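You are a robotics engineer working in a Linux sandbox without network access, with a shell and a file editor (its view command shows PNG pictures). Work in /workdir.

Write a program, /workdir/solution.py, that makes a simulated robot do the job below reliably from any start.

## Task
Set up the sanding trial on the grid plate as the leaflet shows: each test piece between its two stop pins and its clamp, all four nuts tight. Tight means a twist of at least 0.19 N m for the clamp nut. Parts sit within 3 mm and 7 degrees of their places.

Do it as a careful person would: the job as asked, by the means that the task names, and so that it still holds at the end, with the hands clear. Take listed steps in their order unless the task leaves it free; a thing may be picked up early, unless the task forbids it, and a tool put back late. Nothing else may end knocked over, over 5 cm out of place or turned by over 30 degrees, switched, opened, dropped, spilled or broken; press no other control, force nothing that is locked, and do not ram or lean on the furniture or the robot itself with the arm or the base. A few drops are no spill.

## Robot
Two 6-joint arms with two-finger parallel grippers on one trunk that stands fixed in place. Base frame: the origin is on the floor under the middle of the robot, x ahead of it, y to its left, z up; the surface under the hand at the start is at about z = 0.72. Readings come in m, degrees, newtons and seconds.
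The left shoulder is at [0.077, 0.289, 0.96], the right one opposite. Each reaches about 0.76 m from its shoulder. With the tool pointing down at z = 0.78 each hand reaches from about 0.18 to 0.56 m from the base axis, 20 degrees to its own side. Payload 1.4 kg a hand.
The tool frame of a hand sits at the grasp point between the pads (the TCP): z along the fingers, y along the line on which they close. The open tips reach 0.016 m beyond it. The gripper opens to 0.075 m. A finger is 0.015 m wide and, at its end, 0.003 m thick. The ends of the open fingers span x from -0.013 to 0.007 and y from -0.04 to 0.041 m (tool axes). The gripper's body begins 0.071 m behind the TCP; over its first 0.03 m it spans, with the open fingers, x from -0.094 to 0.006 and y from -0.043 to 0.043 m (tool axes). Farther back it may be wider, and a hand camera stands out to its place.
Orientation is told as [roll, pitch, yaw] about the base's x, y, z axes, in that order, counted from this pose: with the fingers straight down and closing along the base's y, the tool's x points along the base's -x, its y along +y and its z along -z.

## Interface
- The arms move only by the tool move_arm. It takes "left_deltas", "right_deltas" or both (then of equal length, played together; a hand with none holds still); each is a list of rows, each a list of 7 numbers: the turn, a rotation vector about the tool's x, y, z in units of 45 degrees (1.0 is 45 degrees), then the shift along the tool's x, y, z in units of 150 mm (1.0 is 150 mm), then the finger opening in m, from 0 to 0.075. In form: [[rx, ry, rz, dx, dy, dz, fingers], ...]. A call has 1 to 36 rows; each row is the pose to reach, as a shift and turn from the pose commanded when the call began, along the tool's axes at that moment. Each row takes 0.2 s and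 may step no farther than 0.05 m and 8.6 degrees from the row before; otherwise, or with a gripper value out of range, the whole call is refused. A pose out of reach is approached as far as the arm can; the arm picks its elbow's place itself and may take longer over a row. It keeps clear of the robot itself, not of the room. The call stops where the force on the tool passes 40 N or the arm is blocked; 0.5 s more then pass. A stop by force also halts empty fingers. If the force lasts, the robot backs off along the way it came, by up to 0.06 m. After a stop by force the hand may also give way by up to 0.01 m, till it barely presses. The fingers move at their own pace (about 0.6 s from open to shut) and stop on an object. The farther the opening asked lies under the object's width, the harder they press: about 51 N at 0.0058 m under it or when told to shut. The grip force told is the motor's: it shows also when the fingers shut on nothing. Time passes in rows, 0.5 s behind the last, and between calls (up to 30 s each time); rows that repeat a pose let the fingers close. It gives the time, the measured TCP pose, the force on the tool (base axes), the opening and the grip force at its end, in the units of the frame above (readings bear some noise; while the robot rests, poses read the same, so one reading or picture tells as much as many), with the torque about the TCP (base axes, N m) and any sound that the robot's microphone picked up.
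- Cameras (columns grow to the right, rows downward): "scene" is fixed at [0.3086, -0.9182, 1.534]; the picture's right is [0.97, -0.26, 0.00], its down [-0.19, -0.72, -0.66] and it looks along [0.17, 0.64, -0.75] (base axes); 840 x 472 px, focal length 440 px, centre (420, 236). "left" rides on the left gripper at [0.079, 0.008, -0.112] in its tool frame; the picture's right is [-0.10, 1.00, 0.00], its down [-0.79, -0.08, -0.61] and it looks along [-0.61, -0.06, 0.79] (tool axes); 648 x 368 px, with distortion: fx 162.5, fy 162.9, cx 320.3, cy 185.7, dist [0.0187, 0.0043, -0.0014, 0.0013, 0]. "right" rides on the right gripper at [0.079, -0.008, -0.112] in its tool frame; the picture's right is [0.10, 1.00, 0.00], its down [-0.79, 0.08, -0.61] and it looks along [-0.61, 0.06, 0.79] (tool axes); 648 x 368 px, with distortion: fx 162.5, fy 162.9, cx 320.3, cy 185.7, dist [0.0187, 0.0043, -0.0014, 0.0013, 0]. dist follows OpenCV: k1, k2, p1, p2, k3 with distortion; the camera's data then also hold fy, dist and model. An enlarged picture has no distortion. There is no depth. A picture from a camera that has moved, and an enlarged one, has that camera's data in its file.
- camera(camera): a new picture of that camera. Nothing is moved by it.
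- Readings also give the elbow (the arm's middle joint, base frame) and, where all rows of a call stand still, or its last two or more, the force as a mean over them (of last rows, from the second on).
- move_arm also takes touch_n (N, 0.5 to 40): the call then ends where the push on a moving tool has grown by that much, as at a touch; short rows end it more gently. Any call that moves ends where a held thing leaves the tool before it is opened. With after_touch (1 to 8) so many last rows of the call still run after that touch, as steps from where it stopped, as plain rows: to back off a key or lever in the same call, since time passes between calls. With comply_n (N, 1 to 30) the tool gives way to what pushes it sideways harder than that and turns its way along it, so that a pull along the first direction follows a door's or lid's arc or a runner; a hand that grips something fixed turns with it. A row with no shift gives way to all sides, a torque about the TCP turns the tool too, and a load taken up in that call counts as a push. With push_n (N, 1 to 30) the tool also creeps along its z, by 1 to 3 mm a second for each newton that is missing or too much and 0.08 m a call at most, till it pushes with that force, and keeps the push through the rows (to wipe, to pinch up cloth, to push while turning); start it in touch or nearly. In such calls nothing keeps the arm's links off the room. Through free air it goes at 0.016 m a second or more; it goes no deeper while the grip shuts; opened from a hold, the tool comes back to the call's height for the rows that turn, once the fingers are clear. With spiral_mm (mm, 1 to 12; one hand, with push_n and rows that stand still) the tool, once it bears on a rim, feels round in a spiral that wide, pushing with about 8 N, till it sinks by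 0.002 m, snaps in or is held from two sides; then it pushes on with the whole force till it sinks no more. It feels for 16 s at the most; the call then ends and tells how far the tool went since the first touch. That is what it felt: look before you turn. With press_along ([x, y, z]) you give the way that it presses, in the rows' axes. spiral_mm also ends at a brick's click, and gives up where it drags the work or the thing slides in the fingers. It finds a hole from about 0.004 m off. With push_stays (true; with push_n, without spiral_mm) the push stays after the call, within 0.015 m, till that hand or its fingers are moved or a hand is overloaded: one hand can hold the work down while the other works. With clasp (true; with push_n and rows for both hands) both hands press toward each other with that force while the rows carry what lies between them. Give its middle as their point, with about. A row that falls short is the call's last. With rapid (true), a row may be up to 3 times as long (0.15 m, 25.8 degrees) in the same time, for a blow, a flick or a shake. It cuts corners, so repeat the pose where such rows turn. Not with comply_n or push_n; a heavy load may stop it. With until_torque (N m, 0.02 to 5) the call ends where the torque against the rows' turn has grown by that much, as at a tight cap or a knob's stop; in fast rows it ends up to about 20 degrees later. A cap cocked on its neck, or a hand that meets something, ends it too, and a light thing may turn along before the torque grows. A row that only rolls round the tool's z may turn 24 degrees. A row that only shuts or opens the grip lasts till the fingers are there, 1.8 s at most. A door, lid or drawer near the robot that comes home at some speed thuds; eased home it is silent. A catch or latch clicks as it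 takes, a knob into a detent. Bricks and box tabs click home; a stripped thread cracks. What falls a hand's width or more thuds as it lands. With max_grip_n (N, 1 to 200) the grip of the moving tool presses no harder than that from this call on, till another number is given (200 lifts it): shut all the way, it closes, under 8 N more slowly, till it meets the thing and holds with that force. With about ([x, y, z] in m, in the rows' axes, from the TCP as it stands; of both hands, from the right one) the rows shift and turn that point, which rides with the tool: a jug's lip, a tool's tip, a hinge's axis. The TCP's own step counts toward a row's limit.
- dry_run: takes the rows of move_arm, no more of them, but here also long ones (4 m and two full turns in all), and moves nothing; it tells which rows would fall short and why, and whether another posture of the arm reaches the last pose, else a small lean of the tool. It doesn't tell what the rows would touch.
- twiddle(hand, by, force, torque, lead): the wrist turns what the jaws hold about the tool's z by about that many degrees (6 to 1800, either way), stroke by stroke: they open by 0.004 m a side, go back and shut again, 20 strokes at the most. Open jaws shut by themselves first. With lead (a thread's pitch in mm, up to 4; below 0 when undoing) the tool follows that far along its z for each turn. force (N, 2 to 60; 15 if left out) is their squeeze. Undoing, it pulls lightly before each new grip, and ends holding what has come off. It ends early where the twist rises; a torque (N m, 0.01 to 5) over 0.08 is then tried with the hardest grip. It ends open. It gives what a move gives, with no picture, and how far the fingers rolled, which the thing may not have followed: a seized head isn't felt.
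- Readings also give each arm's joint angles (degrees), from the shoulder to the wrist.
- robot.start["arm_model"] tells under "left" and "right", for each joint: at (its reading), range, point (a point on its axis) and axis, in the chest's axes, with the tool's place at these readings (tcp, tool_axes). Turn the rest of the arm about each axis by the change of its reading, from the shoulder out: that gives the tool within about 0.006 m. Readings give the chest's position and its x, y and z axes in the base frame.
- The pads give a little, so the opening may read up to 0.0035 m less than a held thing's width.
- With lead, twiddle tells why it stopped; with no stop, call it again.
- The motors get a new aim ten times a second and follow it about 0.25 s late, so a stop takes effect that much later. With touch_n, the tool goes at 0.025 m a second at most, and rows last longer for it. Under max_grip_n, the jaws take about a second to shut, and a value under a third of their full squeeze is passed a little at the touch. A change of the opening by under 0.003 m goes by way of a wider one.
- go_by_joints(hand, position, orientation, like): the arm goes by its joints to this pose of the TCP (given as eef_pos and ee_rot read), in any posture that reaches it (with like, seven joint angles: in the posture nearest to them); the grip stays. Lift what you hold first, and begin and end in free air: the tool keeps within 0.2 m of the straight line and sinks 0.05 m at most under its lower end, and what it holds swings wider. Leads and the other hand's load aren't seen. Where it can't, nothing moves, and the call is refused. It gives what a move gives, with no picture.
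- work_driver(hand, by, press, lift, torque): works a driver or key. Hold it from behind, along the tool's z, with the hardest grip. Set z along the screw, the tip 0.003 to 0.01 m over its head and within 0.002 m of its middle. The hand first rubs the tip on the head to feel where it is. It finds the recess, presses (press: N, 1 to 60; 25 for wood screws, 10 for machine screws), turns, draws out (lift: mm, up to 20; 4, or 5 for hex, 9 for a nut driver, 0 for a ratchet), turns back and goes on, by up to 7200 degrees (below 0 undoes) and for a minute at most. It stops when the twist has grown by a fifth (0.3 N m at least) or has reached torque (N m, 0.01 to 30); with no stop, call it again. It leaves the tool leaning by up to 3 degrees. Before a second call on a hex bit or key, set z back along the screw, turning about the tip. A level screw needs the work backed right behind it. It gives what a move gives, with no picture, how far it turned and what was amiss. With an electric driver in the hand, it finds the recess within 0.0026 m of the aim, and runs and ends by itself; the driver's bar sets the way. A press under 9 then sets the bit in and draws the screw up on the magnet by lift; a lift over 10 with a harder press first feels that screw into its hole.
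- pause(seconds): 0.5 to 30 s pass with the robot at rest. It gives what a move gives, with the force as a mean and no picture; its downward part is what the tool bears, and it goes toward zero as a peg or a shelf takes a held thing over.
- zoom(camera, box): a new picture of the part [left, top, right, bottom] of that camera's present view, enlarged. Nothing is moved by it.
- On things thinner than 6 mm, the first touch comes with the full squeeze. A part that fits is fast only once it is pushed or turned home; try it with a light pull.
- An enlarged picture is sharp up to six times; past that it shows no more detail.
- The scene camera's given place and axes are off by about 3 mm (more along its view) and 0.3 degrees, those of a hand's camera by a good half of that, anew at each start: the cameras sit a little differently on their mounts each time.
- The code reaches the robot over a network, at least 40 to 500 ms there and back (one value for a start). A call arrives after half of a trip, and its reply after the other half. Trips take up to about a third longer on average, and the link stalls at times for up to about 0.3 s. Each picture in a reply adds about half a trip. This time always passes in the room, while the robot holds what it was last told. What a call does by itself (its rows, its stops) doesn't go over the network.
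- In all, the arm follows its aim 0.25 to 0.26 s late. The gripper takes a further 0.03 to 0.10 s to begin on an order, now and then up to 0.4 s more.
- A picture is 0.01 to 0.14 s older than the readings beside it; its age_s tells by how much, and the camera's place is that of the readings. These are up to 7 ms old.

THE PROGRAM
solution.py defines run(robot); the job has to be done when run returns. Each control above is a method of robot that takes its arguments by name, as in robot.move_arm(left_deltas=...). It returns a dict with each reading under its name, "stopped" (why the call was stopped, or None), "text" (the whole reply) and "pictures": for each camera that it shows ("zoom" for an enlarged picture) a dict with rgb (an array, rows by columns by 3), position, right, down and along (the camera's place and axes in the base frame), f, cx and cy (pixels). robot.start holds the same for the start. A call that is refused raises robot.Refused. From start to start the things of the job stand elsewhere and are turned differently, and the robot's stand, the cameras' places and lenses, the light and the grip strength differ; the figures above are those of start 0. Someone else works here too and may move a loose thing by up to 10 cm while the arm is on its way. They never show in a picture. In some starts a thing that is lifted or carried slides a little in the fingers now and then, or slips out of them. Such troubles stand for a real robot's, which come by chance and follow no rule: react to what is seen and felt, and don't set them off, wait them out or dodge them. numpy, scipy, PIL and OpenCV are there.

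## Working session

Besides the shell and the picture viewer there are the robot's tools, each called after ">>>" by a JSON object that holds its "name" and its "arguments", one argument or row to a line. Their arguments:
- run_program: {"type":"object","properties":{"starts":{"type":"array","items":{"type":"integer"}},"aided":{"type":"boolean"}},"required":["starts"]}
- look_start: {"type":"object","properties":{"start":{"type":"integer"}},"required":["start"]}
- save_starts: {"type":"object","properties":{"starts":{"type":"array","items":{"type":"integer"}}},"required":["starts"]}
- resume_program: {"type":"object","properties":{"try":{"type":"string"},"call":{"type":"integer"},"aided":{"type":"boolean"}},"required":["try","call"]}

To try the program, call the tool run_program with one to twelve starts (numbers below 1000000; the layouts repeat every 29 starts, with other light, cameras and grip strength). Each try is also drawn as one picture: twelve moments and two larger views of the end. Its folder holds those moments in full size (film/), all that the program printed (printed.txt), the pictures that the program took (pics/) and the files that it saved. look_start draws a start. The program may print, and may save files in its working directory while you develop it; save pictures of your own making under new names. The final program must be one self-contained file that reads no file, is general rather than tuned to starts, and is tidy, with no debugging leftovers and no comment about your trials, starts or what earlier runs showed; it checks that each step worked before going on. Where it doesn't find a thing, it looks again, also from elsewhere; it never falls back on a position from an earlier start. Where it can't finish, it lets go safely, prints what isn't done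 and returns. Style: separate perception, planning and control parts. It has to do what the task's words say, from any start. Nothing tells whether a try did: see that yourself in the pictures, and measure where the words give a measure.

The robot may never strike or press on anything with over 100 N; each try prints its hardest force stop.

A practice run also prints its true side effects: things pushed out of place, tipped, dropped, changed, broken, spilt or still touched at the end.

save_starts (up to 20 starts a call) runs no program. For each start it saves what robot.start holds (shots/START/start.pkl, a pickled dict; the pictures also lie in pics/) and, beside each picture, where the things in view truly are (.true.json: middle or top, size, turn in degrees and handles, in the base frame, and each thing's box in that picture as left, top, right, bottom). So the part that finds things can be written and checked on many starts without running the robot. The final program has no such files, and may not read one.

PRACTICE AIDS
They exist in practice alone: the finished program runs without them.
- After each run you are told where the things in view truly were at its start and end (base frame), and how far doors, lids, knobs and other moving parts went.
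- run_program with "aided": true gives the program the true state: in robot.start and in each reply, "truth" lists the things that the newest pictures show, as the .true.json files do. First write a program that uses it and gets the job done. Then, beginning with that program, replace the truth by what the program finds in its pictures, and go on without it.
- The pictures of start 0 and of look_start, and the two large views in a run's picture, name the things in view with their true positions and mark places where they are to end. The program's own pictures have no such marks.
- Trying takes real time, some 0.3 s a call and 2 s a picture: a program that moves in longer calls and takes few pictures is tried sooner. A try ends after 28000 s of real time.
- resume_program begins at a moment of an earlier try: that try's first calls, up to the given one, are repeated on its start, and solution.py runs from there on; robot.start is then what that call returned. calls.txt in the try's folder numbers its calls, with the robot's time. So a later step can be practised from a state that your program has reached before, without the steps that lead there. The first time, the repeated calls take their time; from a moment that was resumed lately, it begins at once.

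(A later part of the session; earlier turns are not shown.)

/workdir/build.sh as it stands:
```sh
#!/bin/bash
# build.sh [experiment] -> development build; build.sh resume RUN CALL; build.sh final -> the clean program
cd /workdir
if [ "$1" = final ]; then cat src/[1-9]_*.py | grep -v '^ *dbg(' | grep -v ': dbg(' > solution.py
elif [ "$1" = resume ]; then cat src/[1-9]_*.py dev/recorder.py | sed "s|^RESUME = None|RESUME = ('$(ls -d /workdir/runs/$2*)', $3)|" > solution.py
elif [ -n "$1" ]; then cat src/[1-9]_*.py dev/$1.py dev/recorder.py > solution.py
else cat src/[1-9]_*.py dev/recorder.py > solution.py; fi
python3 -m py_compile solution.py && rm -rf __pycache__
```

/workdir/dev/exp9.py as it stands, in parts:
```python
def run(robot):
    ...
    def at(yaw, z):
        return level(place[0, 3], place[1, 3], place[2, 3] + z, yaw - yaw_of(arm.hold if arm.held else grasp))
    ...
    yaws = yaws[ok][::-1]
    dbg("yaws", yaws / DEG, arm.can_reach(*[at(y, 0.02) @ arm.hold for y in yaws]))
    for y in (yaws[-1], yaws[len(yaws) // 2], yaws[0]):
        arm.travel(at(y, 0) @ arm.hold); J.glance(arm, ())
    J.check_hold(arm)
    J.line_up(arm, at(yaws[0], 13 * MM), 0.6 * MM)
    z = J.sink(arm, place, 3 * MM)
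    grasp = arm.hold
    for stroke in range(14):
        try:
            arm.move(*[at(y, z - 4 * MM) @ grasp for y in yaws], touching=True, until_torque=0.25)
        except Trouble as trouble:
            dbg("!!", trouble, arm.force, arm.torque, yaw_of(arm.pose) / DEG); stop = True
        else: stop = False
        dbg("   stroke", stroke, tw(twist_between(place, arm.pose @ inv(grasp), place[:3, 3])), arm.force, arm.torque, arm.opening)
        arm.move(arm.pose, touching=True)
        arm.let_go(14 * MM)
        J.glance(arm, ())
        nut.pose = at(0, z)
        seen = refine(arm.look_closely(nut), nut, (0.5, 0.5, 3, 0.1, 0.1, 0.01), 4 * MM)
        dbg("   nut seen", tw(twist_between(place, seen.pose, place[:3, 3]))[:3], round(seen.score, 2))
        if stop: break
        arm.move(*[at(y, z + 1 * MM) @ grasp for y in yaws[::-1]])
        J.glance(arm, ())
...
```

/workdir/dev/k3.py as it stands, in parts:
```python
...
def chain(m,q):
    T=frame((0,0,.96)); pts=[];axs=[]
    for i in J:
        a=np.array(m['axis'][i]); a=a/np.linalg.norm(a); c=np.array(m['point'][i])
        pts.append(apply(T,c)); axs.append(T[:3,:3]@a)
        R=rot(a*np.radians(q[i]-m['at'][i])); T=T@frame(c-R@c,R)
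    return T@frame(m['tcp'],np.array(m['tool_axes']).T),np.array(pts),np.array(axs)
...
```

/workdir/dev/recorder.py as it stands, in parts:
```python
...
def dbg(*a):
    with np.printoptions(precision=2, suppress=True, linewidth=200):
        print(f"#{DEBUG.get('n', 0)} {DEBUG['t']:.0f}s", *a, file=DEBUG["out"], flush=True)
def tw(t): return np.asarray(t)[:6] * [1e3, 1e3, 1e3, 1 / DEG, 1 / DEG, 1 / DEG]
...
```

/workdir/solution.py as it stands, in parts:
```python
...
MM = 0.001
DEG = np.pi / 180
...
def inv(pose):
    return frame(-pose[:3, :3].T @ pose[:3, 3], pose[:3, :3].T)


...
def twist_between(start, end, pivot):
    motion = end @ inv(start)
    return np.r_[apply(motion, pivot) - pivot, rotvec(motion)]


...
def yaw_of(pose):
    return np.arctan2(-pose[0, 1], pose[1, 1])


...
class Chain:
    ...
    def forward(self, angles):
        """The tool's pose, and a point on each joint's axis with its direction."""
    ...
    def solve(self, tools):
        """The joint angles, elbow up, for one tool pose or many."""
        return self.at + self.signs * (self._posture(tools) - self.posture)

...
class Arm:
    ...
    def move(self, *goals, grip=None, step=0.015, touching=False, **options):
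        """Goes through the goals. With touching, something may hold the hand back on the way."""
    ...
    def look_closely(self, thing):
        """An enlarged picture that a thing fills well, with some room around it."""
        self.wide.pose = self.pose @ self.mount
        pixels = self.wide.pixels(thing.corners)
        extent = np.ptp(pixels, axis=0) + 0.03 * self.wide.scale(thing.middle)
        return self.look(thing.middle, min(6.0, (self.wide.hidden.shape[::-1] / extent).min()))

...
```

```bash
cd /workdir && cat runs/019*/dbg.txt | cut -c1-330 | sed -n '/yaws \[/,$p'
```

```text
#64 101s yaws [ 127.5  120.   112.5  105.    97.5   90.    82.5   75.    67.5   60.    52.5   45.    37.5   30.    22.5   15.     7.5    0.    -7.5  -15.   -22.5  -30.   -37.5  -45.   -52.5  -60.   -67.5  -75.
  -82.5  -90.   -97.5 -105. ] True
#65 106s          move miss [-0.09 -0.97 -1.48  0.06  0.17 -0.21] way 6 [-3.   0.2  1.5]
#66 106s       plate [ 0.88 -0.05  0.51  0.37 -0.24 -0.15] sd [0.13 0.14 0.24] 0.86 27
#67 112s          move miss [ 1.39 -0.75 -1.   -0.21 -0.26  0.18] way 5 [-0.2  0.4 -0.4]
#68 112s       plate [-0.3   0.91 -0.32  0.16  0.07  0.07] sd [0.15 0.17 0.19] 0.81 15
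#69 118s          move miss [-2.78 -0.78 -1.1  -0.19  0.36 -0.03] way 4 [ 1.1 -0.1 -2.1]
#70 118s       plate [-0.1   2.61  0.26  0.54 -0.15  0.14] sd [0.11 0.13 0.2 ] 0.67 31
#71 118s       hold [-0.17  0.02  0.21 -0.13 -0.09  0.39] 0.82
#72 120s          move miss [ 0.52  1.11 -0.58  0.21  0.23  0.06] way 8 [-2.4 -0.8  1.4]
#73 120s       plate [ 0.17 -0.55 -0.19 -0.04 -0.23 -0.19] sd [0.1  0.11 0.17] 0.64 32
#73 120s       line up 8 [-0.14 -1.78 -7.65 -0.25 -0.46 -0.24] [-2.4 -0.8  1.4]
#74 122s          move miss [ 1.68 -0.3   0.59 -0.07 -0.12 -0.07] way 6 [-1.3  0.2  0.7]
#75 122s       plate [-0.05  1.27 -0.24  0.02 -0.13  0.19] sd [0.09 0.1  0.16] 0.63 32
#75 122s       line up 3 [-1.52  0.53 -3.86  0.09 -0.01  0.06] [-1.3  0.2  0.7]
#76 124s          move miss [ 1.7  -0.04  1.15  0.02  0.01 -0.16] way 5 [ 0.  -0.1  0.6]
#77 124s       plate [ 0.04  0.59 -0.04  0.04 -0.12  0.06] sd [0.08 0.09 0.14] 0.69 32
#77 124s       line up 0 [-1.55  0.64 -1.23  0.03 -0.15  0.23] [ 0.  -0.1  0.6]
#78 126s          move miss [-2.05 -0.6  -1.53 -0.01  0.1   0.09] way 3 [ 0.2  0.1 -0.7]
#79 126s       plate [ 0.05  0.42  0.07  0.05 -0.13  0.  ] sd [0.08 0.09 0.14] 0.66 32
#79 126s       line up -0.7 [ 2.08  0.92  2.33  0.04 -0.2  -0.11] [ 0.2  0.1 -0.7]
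#80 128s          move miss [ 1.65  2.47  1.32 -0.02 -0.56  0.21] way 9 [ 0.5 -0.3 -1.6]
#81 128s       plate [ 0.13 -0.02  0.26 -0.03 -0.13 -0.04] sd [0.09 0.09 0.15] 0.82 32
#81 128s       line up 7 [-1.62 -2.47 -8.01  0.    0.41 -0.24] [ 0.5 -0.3 -1.6]
#82 130s          move miss [ 0.57 -1.9   0.31 -0.04 -0.03 -0.3 ] way 7 [-0.9  0.8  0.3]
#83 130s       plate [ 0.21  0.72 -0.05  0.04 -0.13  0.11] sd [0.08 0.1  0.15] 0.59 32
#83 130s       line up 3 [-0.35  2.56 -3.36  0.07 -0.09  0.39] [-0.9  0.8  0.3]
#84 132s          move miss [-2.   -0.21 -1.29 -0.1   0.09  0.03] way 5 [0.8 0.  0. ]
#85 132s       plate [ 0.04  0.32 -0.31  0.02 -0.1  -0.01] sd [0.08 0.09 0.14] 0.76 32
#85 132s       line up 0 [ 2.05  0.48  1.02  0.11 -0.18 -0.03] [0.8 0.  0. ]
#86 134s          move miss [-0.64 -0.51 -0.64 -0.05  0.09 -0.02] way 2 [0.3 0.3 0.1]
#87 134s       plate [ 0.26  0.41  0.21  0.03 -0.12  0.07] sd [0.07 0.09 0.13] 0.63 32
#87 134s       line up -0.7 [ 1.02  0.27  1.54  0.08 -0.19 -0.03] [0.3 0.3 0.1]
#88 136s          move miss [ 2.8   0.72  0.85 -0.03  0.05 -0.01] way 8 [ 0.7  0.9 -1.9]
#89 136s       plate [-0.07  0.28  0.11  0.04 -0.04 -0.01] sd [0.08 0.09 0.15] 0.73 32
#89 136s       line up 7 [-2.75 -0.46 -7.67  0.06 -0.08 -0.01] [ 0.7  0.9 -1.9]
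#90 138s          move miss [-3.86 -0.71 -2.13  0.25  0.31 -0.04] way 6 [ 0.3  0.8 -0.2]
#91 138s       plate [ 0.25  0.7  -0.18  0.14 -0.14  0.04] sd [0.08 0.09 0.15] 0.76 32
#91 138s       line up 3 [ 4.24  0.93 -1.02 -0.12 -0.43  0.03] [ 0.3  0.8 -0.2]
#92 140s          move miss [ 1.17  1.16  1.73 -0.03 -0.22  0.17] way 4 [-1.9 -0.4  0.5]
#93 140s       plate [ 0.36 -0.35 -0.03 -0.1  -0.13 -0.01] sd [0.08 0.09 0.14] 0.76 32
#93 140s       line up 0 [-0.85 -0.67 -1.7  -0.06  0.07 -0.04] [-1.9 -0.4  0.5]
#94 142s          move miss [-0.43 -0.32  3.09 -0.04 -0.07 -0.13] way 12 [-0.9  0.4  2.7]
#94 142s       sink 3 [  0.15   0.36   6.03  -0.08  -0.07 111.76] [-0.9  0.4  2.7]
#95 154s          move miss [ 1.35 -0.1   3.95 -0.06 -0.28 -0.25] way 6 [ 4.4 -0.9 -0.2]
#95 154s    stroke 0 [   1.3    -0.12    5.93    0.24   -0.23 -120.9 ] [ 4.4 -0.9 -0.2] [-0.09  0.22  0.09] 0.0232
#96 155s          move miss [-0.1  -0.3   0.    0.13  0.06 -0.  ] way 0 [ 1.3  0.4 -1.9]
#98 156s       plate [ 1.37  0.82  0.56  0.48 -0.27 -0.01] sd [0.12 0.13 0.22] 0.96 25
#99 156s    nut seen [-0.02 -1.05  6.01] 0.62
#100 165s          move miss [ 1.89 -1.09  1.8  -0.13 -0.47 -0.25] way 4 [ 3.5  2.2 -0.2]
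#101 165s       plate [ 1.4   0.92  0.39  0.35 -0.4  -0.14] sd [0.09 0.11 0.17] 0.77 31
#102 165s    nut seen [-0.49  0.52  5.62] 0.7
#103 168s          move miss [-0.33  1.46  0.28  0.12 -0.08  0.19] way 4 [0.2 0.3 1.9]
#104 169s          move miss [-0.96  0.24 -0.91 -0.03  0.15  0.14] way 3 [-1.5 -0.6  0.9]
#105 170s    gripped [-0.97  0.25 -0.89 -0.03  0.15  0.14] [ 0.21  0.59 -0.89  0.16 -0.12  0.34] 0.0235 [0.5 0.7 1.3]
#106 183s          move miss [ 1.57  0.64  3.64  0.4  -0.14  0.44] way 6 [0.7 0.1 1.7]
#106 183s    stroke 1 [   1.54    0.73    4.35    0.38    0.33 -120.21] [0.7 0.1 1.7] [-0.16  0.08  0.05] 0.0235
#107 184s          move miss [-0.5   0.8   0.2   0.03  0.1  -0.1 ] way 0 [-0.7 -0.9  0.2]
#109 186s       plate [ 0.81  0.49  0.31  0.39 -0.13 -0.05] sd [0.11 0.12 0.2 ] 0.93 25
#110 186s    nut seen [ 0.09 -1.06  5.37] 0.53
#111 195s          move miss [ 0.3  -1.13  1.36 -0.06  0.29 -0.15] way 6 [ 2.3  0.1 -1.6]
#112 195s       plate [ 0.86  0.82  0.17  0.24 -0.3  -0.12] sd [0.09 0.11 0.17] 0.75 31
#113 195s    nut seen [-0.49  0.65  4.97] 0.66
#114 197s          move miss [-1.37  0.51 -0.13  0.06  0.04  0.04] way 3 [ 0.9  0.5 -1.3]
#115 199s          move miss [ 0.8   0.3   0.87  0.05 -0.11 -0.05] way 2 [-2.5  0.3  0.8]
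#116 200s    gripped [ 0.71  0.57  0.87  0.05 -0.11 -0.01] [ 0.73  0.39  0.87  0.05 -0.12 -0.  ] 0.0238 [-2.1  1.3  0.9]
#117 203s         >> move_arm {'until_torque': 0.25} -> stopped in row 8 (right hand): the torque grew by the amount asked; the commanded pose is now the measured one ['stopped in row 8 (right hand): the torque grew by the amount asked; the commanded pose is now the measured one']
#117 203s !! the right arm was stopped: stopped in row 8 (right hand): the torque grew by the amount asked; the commanded pose is now the measured one [1.5 0.7 1.6] [-0.04 -0.32 -0.06] 90.39185014084316
#117 203s    stroke 2 [ 0.74 -0.31  6.13  0.16  0.41 74.74] [1.5 0.7 1.6] [-0.04 -0.32 -0.06] 0.0238
#118 204s          move miss [ 0.1 -0.1 -0.1 -0.  -0.1  0. ] way 0 [1.  0.6 1.5]
#120 206s       plate [ 0.57  0.8   0.14  0.03 -0.13  0.06] sd [0.11 0.12 0.21] 0.79 24
#121 206s    nut seen [0.39 0.8  5.28] 0.58
#122 208s          move miss [ 0.41 -0.17 -2.08 -0.09  0.08  0.08] way 20 [ 1.   0.8 -1.3]
#123 208s       plate [-0.3   0.    0.13 -0.12  0.04  0.01] sd [0.1  0.12 0.2 ] 0.66 27
```

```bash
cd /workdir && sed -i 's#elif \[ "$1" = resume \]; then cat src/\[1-9\]_\*.py dev/recorder.py#elif [ "$1" = resume ]; then cat src/[1-9]_*.py ${4:+dev/$4.py} dev/recorder.py#' build.sh && python3 - <<'EOF'
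p='dev/exp9.py'; s=open(p).read()
a=s.index("    for stroke in range(14):"); b=s.index("        arm.move(arm.pose, touching=True)")
s=s[:a]+'''    def t6():
        pose, points, axes = arm.chain.forward(arm.angles)
        return round(float(axes[5] @ (arm.torque + np.cross(pose[:3, 3] - points[5], arm.force))), 3), (arm.chain.solve(arm.drive.aim) - arm.angles) / DEG
    for stroke in range(14):
        stop = False
        try:
            arm.move(*[at(y, z - 4 * MM) @ grasp for y in yaws], touching=True, until_torque=0.45, max_grip_n=25)
        except Trouble as trouble:
            dbg("!!", trouble, arm.force, arm.torque, yaw_of(arm.pose) / DEG, t6()); stop = z < 2 * MM
            y0 = yaw_of(arm.pose)
            for k in range(1, 9 if stop else 1):
                arm.move(at(y0 - k * 1.5 * DEG, z - 2 * MM) @ grasp, touching=True)
                dbg("      slow", k * 1.5, round((y0 - yaw_of(arm.pose)) / DEG, 2), arm.force, arm.torque, t6(), arm.opening)
                arm.look_closely(nut)
        dbg("   stroke", stroke, tw(twist_between(place, arm.pose @ inv(grasp), place[:3, 3])), arm.force, arm.torque, t6(), arm.opening)
'''+s[b:]
open(p,'w').write(s)
EOF
./build.sh resume 019 116 exp9; grep -n "^RESUME" solution.py
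```

```text
1572:RESUME = ('/workdir/runs/019_start3', 116)
```

>>> {"name": "resume_program", "arguments": {
  "try": "019_start3",
  "call": 116
}}

```text
start 3: the program ran to its end; ended at 410 s after 97 calls; force stops 0; side effects: none; picture: runs/020_start3/film.png
truly, at the start (base frame, m): beech test piece middle [0.412, 0.038, 0.734], turned -85.0 degrees; stop pin middle [0.623, -0.484, 0.743], turned -110.0 degrees; stop pin middle [0.609, -0.522, 0.743], turned -110.0 degrees; side clamp middle [0.328, -0.453, 0.725], turned -67.0 degrees; primed test piece middle [0.367, 0.153, 0.734], turned -102.0 degrees; stop pin middle [0.595, -0.559, 0.743], turned -110.0 degrees; stop pin middle [0.581, -0.597, 0.743], turned -110.0 degrees; side clamp middle [0.302, -0.52, 0.725], turned -103.0 degrees; brass test piece middle [0.645, -0.063, 0.734], turned -25.0 degrees; stop pin middle [0.66, -0.498, 0.743], turned -110.0 degrees; stop pin middle [0.646, -0.535, 0.743], turned -110.0 degrees; side clamp middle [0.488, -0.509, 0.725], turned 175.0 degrees; lacquered test piece middle [0.542, 0.137, 0.734], turned 142.0 degrees; stop pin middle [0.632, -0.573, 0.743], turned -110.0 degrees; stop pin middle [0.619, -0.61, 0.743], turned -110.0 degrees; side clamp middle [0.407, -0.513, 0.725], turned -95.0 degrees
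truly, at the end (base frame, m): beech test piece middle [0.412, 0.038, 0.734], turned -85.0 degrees; stop pin middle [0.623, -0.484, 0.743], turned -110.0 degrees; stop pin middle [0.609, -0.522, 0.743], turned -110.0 degrees; side clamp middle [0.397, -0.248, 0.741], turned -91.0 degrees; primed test piece middle [0.367, 0.153, 0.734], turned -102.0 degrees; stop pin middle [0.595, -0.559, 0.743], turned -110.0 degrees; stop pin middle [0.581, -0.597, 0.743], turned -110.0 degrees; side clamp middle [0.302, -0.52, 0.725], turned -103.0 degrees; brass test piece middle [0.645, -0.063, 0.734], turned -25.0 degrees; stop pin middle [0.66, -0.498, 0.743], turned -110.0 degrees; stop pin middle [0.646, -0.535, 0.743], turned -110.0 degrees; side clamp middle [0.488, -0.509, 0.725], turned 175.0 degrees; lacquered test piece middle [0.542, 0.137, 0.734], turned 142.0 degrees; stop pin middle [0.632, -0.573, 0.743], turned -110.0 degrees; stop pin middle [0.619, -0.61, 0.743], turned -110.0 degrees; side clamp middle [0.407, -0.513, 0.725], turned -95.0 degrees
```

```bash
cd /workdir && cat runs/020*/dbg.txt | sed -n '/#116 /,$p' | grep -v "move miss" | cut -c1-260
```

```text
#116 200s    gripped [ 0.71  0.57  0.87  0.05 -0.11 -0.01] [ 0.73  0.39  0.87  0.05 -0.12 -0.  ] 0.0238 [-2.1  1.3  0.9]
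#117 215s    stroke 2 [   1.18    2.      5.09    0.45    0.45 -120.41] [ 1.9 -0.2  2.5] [-0.05  0.13 -0.02] (0.104, array([ 0.12,  0.01,  0.61, -0.78,  0.23,  0.46])) 0.024
#120 218s       plate [ 0.69  0.55  0.34  0.38 -0.12 -0.04] sd [0.1  0.12 0.2 ] 0.85 26
#121 218s    nut seen [ 0.15 -1.02  4.49] 0.51
#123 226s       plate [ 0.79  0.88  0.13  0.24 -0.27 -0.07] sd [0.09 0.11 0.17] 0.8 31
#124 226s    nut seen [-0.46  0.54  4.21] 0.63
#126 231s    gripped [ 0.08  0.1  -0.91  0.18  0.04  0.12] [ 0.82  0.76 -1.1   0.33  0.01  0.18] 0.024 [-1.1 -0.1  0.6]
#127 239s    stroke 3 [   1.11    2.53    2.39    0.3     0.67 -119.91] [ 0.9 -0.5  2.7] [-0.13 -0.28  0.04] (0.002, array([ 0.1 , -0.18,  0.92, -1.11,  0.34,  0.94])) 0.0238
#130 242s       plate [ 0.41  0.07  0.21  0.29 -0.05 -0.09] sd [0.11 0.12 0.2 ] 0.91 26
#131 242s    nut seen [ 0.04 -1.12  3.56] 0.51
#133 250s       plate [ 0.63  0.89  0.01  0.26 -0.22 -0.11] sd [0.09 0.1  0.16] 0.57 32
#134 250s    nut seen [-0.42  0.59  3.38] 0.66
#136 255s    gripped [ 0.74  0.34  0.22  0.07 -0.22  0.18] [-0.14  1.34 -0.74  0.13  0.04 -0.01] 0.0238 [-1.2 -1.  -0.1]
#137 263s    stroke 4 [   0.4     0.86    1.7    -0.29    0.17 -120.3 ] [ 1.2 -0.8  2.2] [-0.22 -0.11  0.02] (0.04, array([ 0.03, -0.13,  0.93, -1.39, -0.28,  0.48])) 0.0235
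#140 265s       plate [ 0.33  0.08  0.18  0.29 -0.03 -0.1 ] sd [0.1  0.12 0.2 ] 0.89 26
#141 265s    nut seen [ 0.1  -0.98  2.78] 0.51
#143 274s       plate [ 0.85  0.75  0.18  0.22 -0.28 -0.06] sd [0.09 0.11 0.16] 0.72 31
#144 274s    nut seen [-0.37  0.62  2.51] 0.61
#146 279s    gripped [0.17 0.46 0.57 0.17 0.28 0.15] [-0.3   1.46  0.4   0.2   0.41  0.22] 0.024 [ 0.2 -0.1  1.5]
#147 288s    stroke 5 [   0.51    0.62    2.13    0.26    0.2  -120.21] [ 2.  -0.4  1.7] [-0.11  0.04  0.05] (0.039, array([ 0.22,  0.1 ,  0.51, -0.82, -0.03,  0.76])) 0.024
#150 290s       plate [ 0.16  0.79  0.08  0.33 -0.02  0.09] sd [0.1  0.11 0.2 ] 0.93 26
#151 290s    nut seen [ 0.12 -1.15  1.94] 0.53
#153 299s       plate [ 0.67  0.82  0.23  0.24 -0.22 -0.08] sd [0.09 0.1  0.16] 0.78 31
#154 299s    nut seen [-0.41  0.51  1.88] 0.59
#156 304s    gripped [-0.36  0.63 -0.11  0.02  0.04 -0.14] [-0.61  1.65 -0.97  0.13  0.22 -0.04] 0.024 [1.4 0.9 0.6]
#157 312s    stroke 6 [  -0.01    0.29   -0.3     0.29    0.07 -120.82] [ 1.2 -1.1  1. ] [0.02 0.03 0.04] (0.026, array([ 0.21,  0.24,  0.12, -0.51, -0.11,  0.14])) 0.0238
#160 315s       plate [ 0.02  0.01  0.07  0.25  0.02 -0.07] sd [0.1  0.11 0.19] 0.94 26
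#161 315s    nut seen [ 0.18 -0.4   1.8 ] 0.48
#163 324s       plate [ 0.44  0.65 -0.3   0.16 -0.17 -0.08] sd [0.09 0.1  0.16] 0.72 31
#164 324s    nut seen [-0.47  0.83  0.78] 0.62
#166 328s    gripped [ 0.09  0.06  0.08 -0.08 -0.09  0.13] [ 0.2   1.27 -0.59  0.26  0.12  0.24] 0.0238 [1.3 0.9 0.9]
#167 336s    stroke 7 [   0.24    0.16   -1.11   -0.07    0.24 -120.52] [0.9 0.  0.6] [-0.19 -0.12  0.03] (0.006, array([ 0.23, -0.06,  0.65, -1.06, -0.14,  0.47])) 0.0238
#170 339s       plate [ 0.08 -0.58  0.12  0.19  0.03 -0.22] sd [0.1  0.12 0.2 ] 0.93 25
#171 339s    nut seen [ 0.12 -0.28  1.06] 0.5
#173 348s       plate [ 0.79  0.75  0.21  0.14 -0.27 -0.06] sd [0.09 0.1  0.15] 0.73 31
#174 348s    nut seen [-0.08  0.16  0.87] 0.57
#177 354s    gripped [0.07 0.62 0.47 0.09 0.13 0.09] [-0.17  1.1   0.4   0.26  0.23  0.16] 0.024 [-0.3 -0.4  0.7]
#178 362s    stroke 8 [   0.06    0.96    0.08    0.08    0.55 -120.61] [-0.1 -1.6  1.3] [-0.03 -0.08  0.05] (-0.034, array([ 0.25, -0.06,  0.6 , -1.04,  0.16,  0.39])) 0.0238
#181 365s       plate [-0.07  0.3   0.08  0.21  0.02  0.07] sd [0.1  0.11 0.19] 0.96 26
#182 365s    nut seen [0.16 0.03 0.65] 0.44
#184 374s       plate [ 0.65  1.14  0.14  0.15 -0.2   0.02] sd [0.09 0.1  0.15] 0.71 31
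#185 374s    nut seen [-0.25  0.43 -0.3 ] 0.59
#189 381s    gripped [ 0.62  0.64 -0.27  0.07 -0.08 -0.11] [ 0.88  0.19  0.52 -0.08 -0.2  -0.01] 0.024 [2.1 1.5 0. ]
#190 388s         >> move_arm {'until_torque': 0.45, 'max_grip_n': 25} -> stopped in row 29 (right hand): the held thing left the tool; the commanded pose is now the measured one ['stopped in row 29 (right hand): the held thing left the tool; the commanded pos
#190 388s !! the right arm was stopped: stopped in row 29 (right hand): the held thing left the tool; the commanded pose is now the measured one [-7.1 -0.8  2.3] [-0.05 -0.11  0.08] -64.484505341149 (-0.373, array([ 0.17, -0.38,  0.28, -0.24, -0.28,  0.27]))
#191 389s       slow 1.5 1.53 [-0.2 -6.5  3.5] [ 0.14 -0.1   0.07] (-0.173, array([ 1.13,  0.35,  1.3 ,  0.25, -3.95,  1.24])) 0.0
#193 391s       slow 3.0 3.13 [ 2.3 -6.   1.7] [0.11 0.07 0.03] (-0.028, array([ 1.04, -0.45,  1.45, -0.03, -4.2 ,  1.05])) 0.0
#195 393s       slow 4.5 4.51 [ 1.3 -6.6  2.8] [ 0.07 -0.05  0.07] (-0.103, array([ 0.99, -0.4 ,  1.38, -0.25, -4.31,  1.11])) 0.0
#197 395s       slow 6.0 5.83 [ 3.1 -5.2  1.3] [0.07 0.08 0.04] (0.019, array([ 0.98, -0.25,  1.17, -0.07, -4.37,  1.22])) 0.0
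#199 397s       slow 7.5 7.72 [ 2.6 -5.8  0. ] [0.1  0.12 0.03] (0.006, array([ 0.92, -0.16,  1.06, -0.05, -4.51,  0.76])) 0.0
#201 399s       slow 9.0 9.11 [ 0.3 -6.2  2.7] [0.11 0.06 0.1 ] (-0.155, array([ 0.77, -0.14,  1.27, -0.25, -4.78,  0.81])) 0.0
#203 401s       slow 10.5 10.28 [ 2.6 -5.8  2. ] [0.13 0.02 0.06] (-0.002, array([ 0.83, -0.12,  1.  , -0.03, -4.77,  1.09])) 0.0
#205 403s       slow 12.0 12.0 [ 2.  -4.8  1.5] [-0.02 -0.1   0.06] (-0.006, array([ 0.77,  0.08,  1.13, -0.23, -4.94,  0.82])) 0.0
#206 403s    stroke 9 [  6.86 -17.73  -1.1   -2.71  -4.37 -92.04] [ 2.  -4.8  1.5] [-0.02 -0.1   0.06] (-0.006, array([ 0.77,  0.08,  1.13, -0.23, -4.94,  0.82])) 0.0
#209 406s       plate [-1.12  0.61 -0.    0.26  0.29 -0.02] sd [0.11 0.11 0.19] 0.98 25
#210 406s    nut seen [ 0.19 -0.65  0.69] 0.61
#212 409s       plate [-0.42 -0.22  0.14  0.06  0.12 -0.03] sd [0.11 0.11 0.19] 0.98 27
```

```bash
cd /workdir && python3 - <<'EOF'
p='dev/exp9.py'; s=open(p).read()
s=s.replace('''        stop = False
        try:
''','''        stop = False
        if stroke >= 8:
            n = 0
            for y in np.arange(yaws[0], yaws[-1], -7.5 * DEG):
                arm.move(at(y, z - 1 * MM) @ grasp, touching=True, max_grip_n=200)
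                dbg("      slow", round(y / DEG), round((yaw_of(arm.pose) - y) / DEG, 2), tw(twist_between(at(y, z) @ grasp, arm.pose, arm.pose[:3, 3]))[:3], arm.force, arm.torque, t6(), arm.opening)
                if abs(yaw_of(arm.pose) - y) > 1.5 * DEG:
                    arm.look_closely(nut); n += 1
                    if n > 5 or abs(yaw_of(arm.pose) - y) > 8 * DEG: return
        else:
          try:
''').replace('''        except Trouble as trouble:
            dbg("!!", trouble, arm.force''','''          except Trouble as trouble:
            dbg("!!", trouble, arm.force''')
open(p,'w').write(s)
EOF
./build.sh resume 020 177 exp9; grep -n "^RESUME" solution.py; sed -n 58,64p runs/020*/calls.txt; wc -l runs/020*/calls.txt
```

```text
1581:RESUME = ('/workdir/runs/020_start3', 177)
58 91.3 s move_arm
59 91.7 s zoom
60 93.3 s move_arm
61 93.7 s zoom
62 97.4 s move_arm
63 100.9 s move_arm
64 101.3 s dry_run
213 runs/020_start3/calls.txt
```

>>> {"name": "resume_program", "arguments": {
  "try": "020_start3",
  "call": 177
}}

```text
start 3: the program ran to its end; ended at 452 s after 65 calls; force stops 0; side effects: tf nut2 is still touched; picture: runs/021_start3/film.png
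truly, at the start (base frame, m): beech test piece middle [0.412, 0.038, 0.734], turned -85.0 degrees; stop pin middle [0.623, -0.484, 0.743], turned -110.0 degrees; stop pin middle [0.609, -0.522, 0.743], turned -110.0 degrees; side clamp middle [0.328, -0.453, 0.725], turned -67.0 degrees; primed test piece middle [0.367, 0.153, 0.734], turned -102.0 degrees; stop pin middle [0.595, -0.559, 0.743], turned -110.0 degrees; stop pin middle [0.581, -0.597, 0.743], turned -110.0 degrees; side clamp middle [0.302, -0.52, 0.725], turned -103.0 degrees; brass test piece middle [0.645, -0.063, 0.734], turned -25.0 degrees; stop pin middle [0.66, -0.498, 0.743], turned -110.0 degrees; stop pin middle [0.646, -0.535, 0.743], turned -110.0 degrees; side clamp middle [0.488, -0.509, 0.725], turned 175.0 degrees; lacquered test piece middle [0.542, 0.137, 0.734], turned 142.0 degrees; stop pin middle [0.632, -0.573, 0.743], turned -110.0 degrees; stop pin middle [0.619, -0.61, 0.743], turned -110.0 degrees; side clamp middle [0.407, -0.513, 0.725], turned -95.0 degrees
truly, at the end (base frame, m): beech test piece middle [0.412, 0.038, 0.734], turned -85.0 degrees; stop pin middle [0.623, -0.484, 0.743], turned -110.0 degrees; stop pin middle [0.609, -0.522, 0.743], turned -110.0 degrees; side clamp middle [0.397, -0.248, 0.741], turned -92.0 degrees; primed test piece middle [0.367, 0.153, 0.734], turned -102.0 degrees; stop pin middle [0.595, -0.559, 0.743], turned -110.0 degrees; stop pin middle [0.581, -0.597, 0.743], turned -110.0 degrees; side clamp middle [0.302, -0.52, 0.725], turned -103.0 degrees; brass test piece middle [0.645, -0.063, 0.734], turned -25.0 degrees; stop pin middle [0.66, -0.498, 0.743], turned -110.0 degrees; stop pin middle [0.646, -0.535, 0.743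], turned -110.0 degrees; side clamp middle [0.488, -0.509, 0.725], turned 175.0 degrees; lacquered test piece middle [0.542, 0.137, 0.734], turned 142.0 degrees; stop pin middle [0.632, -0.573, 0.743], turned -110.0 degrees; stop pin middle [0.619, -0.61, 0.743], turned -110.0 degrees; side clamp middle [0.407, -0.513, 0.725], turned -95.0 degrees
```

```bash
cd /workdir && cat runs/021*/dbg.txt | sed -n '/#177 /,$p' | grep -v "move miss" | cut -c1-220
```

```text
#177 354s    gripped [0.07 0.62 0.47 0.09 0.13 0.09] [-0.17  1.1   0.4   0.26  0.23  0.16] 0.024 [-0.3 -0.4  0.7]
#178 364s       slow 128 0.14 [-0.01  1.05 -0.09] [0.8 1.  0.4] [-0.09  0.04  0.03] (-0.087, array([-0.06,  0.24,  0.53, -0.71,  0.5 , -0.05])) 0.0235
#179 365s       slow 120 0.29 [0.01 1.41 0.18] [ 1.8  0.2 -0.2] [ 0.01 -0.17  0.11] (-0.182, array([ 0.11,  0.53, -0.08, -0.46,  0.62,  0.5 ])) 0.0235
#180 366s       slow 113 -0.12 [0.14 1.5  0.05] [-2.  -1.3  1.3] [ 0.09 -0.13  0.06] (0.045, array([ 0.07,  0.4 ,  0.09, -0.27,  0.59,  0.05])) 0.0235
#181 368s       slow 105 -0.01 [0.46 1.32 0.2 ] [ 2.6  2.4 -1.2] [-0.11  0.09  0.  ] (-0.137, array([ 0.  ,  0.44,  0.09, -0.25,  0.67,  0.25])) 0.0235
#182 369s       slow 98 0.0 [0.41 1.33 0.15] [-2.3  0.   0.7] [0.12 0.25 0.03] (0.07, array([-0.3 ,  0.39,  0.14, -0.3 ,  0.55,  0.2 ])) 0.0235
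#183 370s       slow 90 0.26 [0.45 1.56 0.2 ] [-1.6 -0.8  0.4] [0.04 0.24 0.07] (-0.003, array([-0.31,  0.43,  0.06, -0.22,  0.5 ,  0.39])) 0.0235
#184 372s       slow 83 0.26 [0.42 1.26 0.06] [-1.6  0.7  1.9] [-0.08  0.03  0.03] (0.04, array([-0.28,  0.39,  0.07, -0.24,  0.47,  0.42])) 0.0235
#185 373s       slow 75 0.26 [0.75 1.25 0.11] [1.5 1.1 1.1] [-0.08  0.28  0.04] (-0.097, array([-0.36,  0.22,  0.33, -0.47,  0.26,  0.34])) 0.0235
#186 375s       slow 68 0.35 [0.7  0.92 0.08] [-1.9  1.5  1.5] [-0.21  0.01  0.07] (0.027, array([-0.23,  0.37,  0.12, -0.27,  0.44,  0.57])) 0.0235
#187 376s       slow 60 0.05 [0.86 1.06 0.05] [-4.5 -0.9  1.1] [ 0.03 -0.26  0.06] (0.09, array([-0.18,  0.2 ,  0.4 , -0.52,  0.56,  0.31])) 0.0235
#188 377s       slow 53 0.15 [1.22 0.92 0.18] [-0.3  1.   0.8] [-0.07 -0.18  0.12] (-0.081, array([-0.16,  0.35,  0.22, -0.39,  0.55,  0.43])) 0.0235
#189 379s       slow 45 0.25 [1.11 0.71 0.12] [-2.6  0.7  1.2] [0.19 0.01 0.05] (0.052, array([-0.19,  0.21,  0.4 , -0.58,  0.46,  0.5 ])) 0.0235
#190 380s       slow 38 0.15 [1.27 0.38 0.25] [-1.9  0.5 -0.2] [-0.13  0.11  0.11] (-0.047, array([-0.12,  0.35,  0.21, -0.58,  0.46,  0.46])) 0.0235
#191 382s       slow 30 0.55 [1.26 0.41 0.26] [-2.5 -0.7  0.4] [ 0.27 -0.05  0.07] (-0.041, array([-0.23,  0.31,  0.27, -0.74,  0.33,  0.75])) 0.0235
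#192 383s       slow 23 0.54 [1.25 0.23 0.25] [-1.5  0.6  0.6] [0.27 0.07 0.07] (-0.019, array([-0.24,  0.47,  0.06, -0.48,  0.24,  0.74])) 0.0235
#193 385s       slow 15 0.34 [1.24 0.17 0.14] [-0.2  0.6  1.8] [-0.12  0.22  0.09] (-0.069, array([-0.15,  0.44,  0.05, -0.49,  0.27,  0.64])) 0.0235
#194 386s       slow 8 0.34 [1.23 0.16 0.11] [ 0.5 -0.5  1.5] [ 0.27 -0.04  0.07] (-0.091, array([-0.21,  0.3 ,  0.47, -0.73,  0.2 ,  0.57])) 0.0235
#195 388s       slow 0 0.14 [ 1.17 -0.03  0.35] [3.1 1.2 0.2] [-0.09  0.09  0.06] (-0.005, array([-0.17, -0.05,  0.39, -0.28,  0.07,  0.41])) 0.0235
#196 389s       slow -7 0.44 [ 1.03 -0.45 -0.01] [-3.3  0.3  1.9] [-0.19 -0.07  0.04] (-0.053, array([-0.11, -0.08,  0.59, -0.5 ,  0.01,  0.78])) 0.0235
#197 390s       slow -15 0.04 [ 1.09 -0.55  0.3 ] [2.  0.6 1.4] [-0.15 -0.13  0.02] (0.031, array([-0.07, -0.4 ,  0.65, -0.61, -0.07,  0.41])) 0.0235
#198 392s       slow -22 0.14 [ 0.93 -0.6   0.28] [1.2 0.2 0.2] [-0.25  0.22  0.08] (-0.055, array([-0.05, -0.25,  0.42, -0.36, -0.11,  0.54])) 0.0235
#199 393s       slow -30 -0.05 [ 0.8  -0.69  0.26] [0.7 0.6 0.6] [-0.17 -0.01  0.03] (0.007, array([-0.02, -0.29,  0.46, -0.46, -0.14,  0.36])) 0.0235
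#200 394s       slow -37 0.25 [ 0.89 -0.74  0.03] [1.9 1.  1.1] [-0.21  0.1   0.08] (0.005, array([-0.04, -0.4 ,  0.6 , -0.54, -0.17,  0.64])) 0.0235
#201 396s       slow -45 -0.15 [ 0.83 -0.65  0.05] [3.3 1.8 0.2] [-0.14  0.33  0.06] (0.098, array([ 0.04, -0.29,  0.4 , -0.35, -0.08,  0.32])) 0.0235
#202 397s       slow -52 0.54 [ 0.89 -1.01 -0.18] [ 0.4 -0.3  1.7] [-0.04 -0.54  0.06] (-0.051, array([ 0.01, -0.62,  0.89, -0.83, -0.01,  0.99])) 0.0235
#203 399s       slow -60 -0.15 [ 0.62 -0.9  -0.1 ] [ 3.1 -0.1 -0.7] [-0.02  0.38  0.06] (0.056, array([-0.04, -0.26,  0.35, -0.35, -0.14,  0.25])) 0.0235
#204 400s       slow -67 0.35 [ 0.59 -1.   -0.28] [1.  0.2 0. ] [ 0.03 -0.33  0.05] (-0.004, array([-0.02, -0.43,  0.58, -0.54, -0.27,  0.76])) 0.0235
#205 401s       slow -75 0.74 [ 0.89 -1.25 -0.47] [-0.4  0.3  0.7] [-0.07 -0.4   0.08] (-0.094, array([ 0.05, -0.62,  0.85, -0.71, -0.22,  1.24])) 0.0235
#206 403s       slow -82 0.53 [ 0.49 -0.27 -0.31] [ 0.9 -1.3 -0.4] [ 0.05 -0.32  0.04] (-0.005, array([ 0.17, -0.46,  0.66, -0.64, -0.32,  0.81])) 0.0235
#207 404s       slow -90 0.24 [ 0.42 -0.84 -0.34] [0.9 0.5 0.7] [-0.05 -0.2   0.03] (0.009, array([ 0.03, -0.38,  0.53, -0.54, -0.35,  0.63])) 0.0235
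#208 406s       slow -97 0.47 [ 0.57 -0.67 -0.67] [ 2.2 -1.2  1.3] [-0.09  0.    0.05] (0.054, array([ 0.3 , -0.44,  0.51, -0.39, -0.28,  0.87])) 0.0235
#208 406s    stroke 8 [   0.58   -0.67    0.59    0.02   -0.01 -112.68] [ 2.2 -1.2  1.3] [-0.09  0.    0.05] (0.054, array([ 0.3 , -0.44,  0.51, -0.39, -0.28,  0.87])) 0.0235
#211 408s       plate [ 0.12 -0.7   0.05  0.15  0.03 -0.23] sd [0.11 0.12 0.2 ] 0.92 25
#212 408s    nut seen [ 0.16 -0.09  0.52] 0.55
#214 418s       plate [ 0.82  0.75  0.07  0.11 -0.25  0.02] sd [0.09 0.1  0.16] 0.69 31
#215 418s    nut seen [-0.28  0.61 -0.4 ] 0.59
#217 422s    gripped [ 0.22  0.45 -0.21  0.18  0.02  0.23] [ 0.    0.72 -0.6   0.32 -0.01  0.18] 0.0235 [ 0.3 -0.2  1. ]
#218 423s       slow 128 -0.11 [-0.18  0.94 -0.1 ] [-1.8 -0.2  2.5] [ 0.21 -0.01  0.01] (0.064, array([ 0.08,  0.53,  0.26, -0.42,  0.44, -0.07])) 0.0235
#219 424s       slow 120 -0.02 [ 0.31  0.75 -0.17] [-1.6 -0.7  0.8] [ 0.15 -0.24  0.06] (0.023, array([ 0.12,  0.36,  0.04, -0.19,  0.41,  0.2 ])) 0.0235
#220 425s       slow 113 0.69 [ 0.36  1.06 -0.25] [-0.3 -1.   0.9] [-0.2   0.43  0.08] (-0.063, array([ 0.14,  0.57, -0.31,  0.19,  0.53,  0.93])) 0.0235
#221 427s       slow 105 0.8 [ 0.46  0.79 -0.13] [-0.4 -1.5  1.4] [0.01 0.36 0.05] (-0.023, array([ 0.1 ,  0.6 , -0.36,  0.23,  0.38,  1.  ])) 0.0235
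#222 428s       slow 98 0.46 [0.3  1.02 0.13] [ 0.6 -0.2  0.1] [-0.04 -0.04  0.07] (-0.096, array([-0.26,  0.57, -0.21,  0.04,  0.42,  0.63])) 0.0235
#223 430s       slow 90 0.57 [0.28 0.88 0.07] [-0.7  0.1 -0.2] [-0.2   0.41  0.08] (-0.06, array([-0.26,  0.69, -0.43,  0.3 ,  0.41,  0.75])) 0.0235
#224 431s       slow 83 0.37 [0.34 0.77 0.13] [-0.3  0.3  0.9] [-0.13  0.38 -0.01] (0.014, array([-0.27,  0.62, -0.31,  0.18,  0.34,  0.54])) 0.0235
#225 433s       slow 75 -0.04 [ 0.68  0.82 -0.08] [-3.3 -0.9  1.4] [ 0.03 -0.23  0.04] (0.09, array([-0.23,  0.33,  0.13, -0.19,  0.37,  0.17])) 0.0235
#226 434s       slow 68 0.16 [0.56 0.61 0.07] [-1.1  0.1 -0.1] [-0.14  0.11  0.02] (0.021, array([-0.24,  0.38,  0.08, -0.22,  0.33,  0.37])) 0.0235
#227 435s       slow 60 0.06 [ 0.7   0.56 -0.07] [-2.8 -0.3  1. ] [-0.03 -0.17  0.05] (0.049, array([-0.24,  0.3 ,  0.17, -0.26,  0.27,  0.26])) 0.0235
#228 437s       slow 53 0.36 [0.48 0.73 0.07] [-0.5  0.1  1.6] [0.15 0.28 0.07] (-0.054, array([-0.3 ,  0.42,  0.01, -0.16,  0.22,  0.49])) 0.0235
#229 438s       slow 45 0.36 [0.03 0.31 0.11] [-2.1 -1.1  0.8] [ 0.08 -0.18  0.07] (-0.039, array([-0.23,  0.53, -0.16, -0.07,  0.22,  0.56])) 0.0235
#230 440s       slow 38 0.75 [0.44 0.21 0.13] [-1.7  0.5 -0.1] [-0.12  0.11  0.12] (-0.062, array([-0.29,  0.49, -0.09, -0.09,  0.13,  0.91])) 0.0235
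#231 441s       slow 30 1.55 [0.32 0.22 0.14] [-0.9  1.4 -0.1] [-0.08  0.18  0.22] (-0.151, array([-0.33,  0.58, -0.23,  0.01,  0.13,  1.66])) 0.0235
#233 443s       slow 23 2.35 [0.32 0.07 0.14] [-2.5  0.4 -0.5] [0.04 0.06 0.31] (-0.252, array([-0.47,  0.45, -0.05, -0.2 ,  0.01,  2.32])) 0.0235
#235 445s       slow 15 2.45 [1.66 0.34 0.12] [0.3 0.8 0.6] [0.02 0.2  0.3 ] (-0.273, array([-0.44,  0.34,  0.2 , -0.37, -0.07,  2.45])) 0.0232
#237 447s       slow 8 3.35 [1.9  0.25 0.08] [0.4 0.2 1.6] [0.03 0.06 0.47] (-0.465, array([-0.5 ,  0.34,  0.42, -0.33, -0.06,  3.29])) 0.0232
#239 449s       slow 0 4.25 [2.08 0.01 0.33] [ 0.4 -0.6  1.9] [0.31 0.01 0.59] (-0.613, array([-0.54,  0.24,  0.79, -0.49,  0.  ,  4.15])) 0.0232
#241 451s       slow -7 5.05 [ 2.74 -0.17  0.46] [3.6 0.3 0.7] [0.03 0.12 0.76] (-0.734, array([-0.64, -0.34,  0.7 , -0.16, -0.07,  4.85])) 0.0232
```

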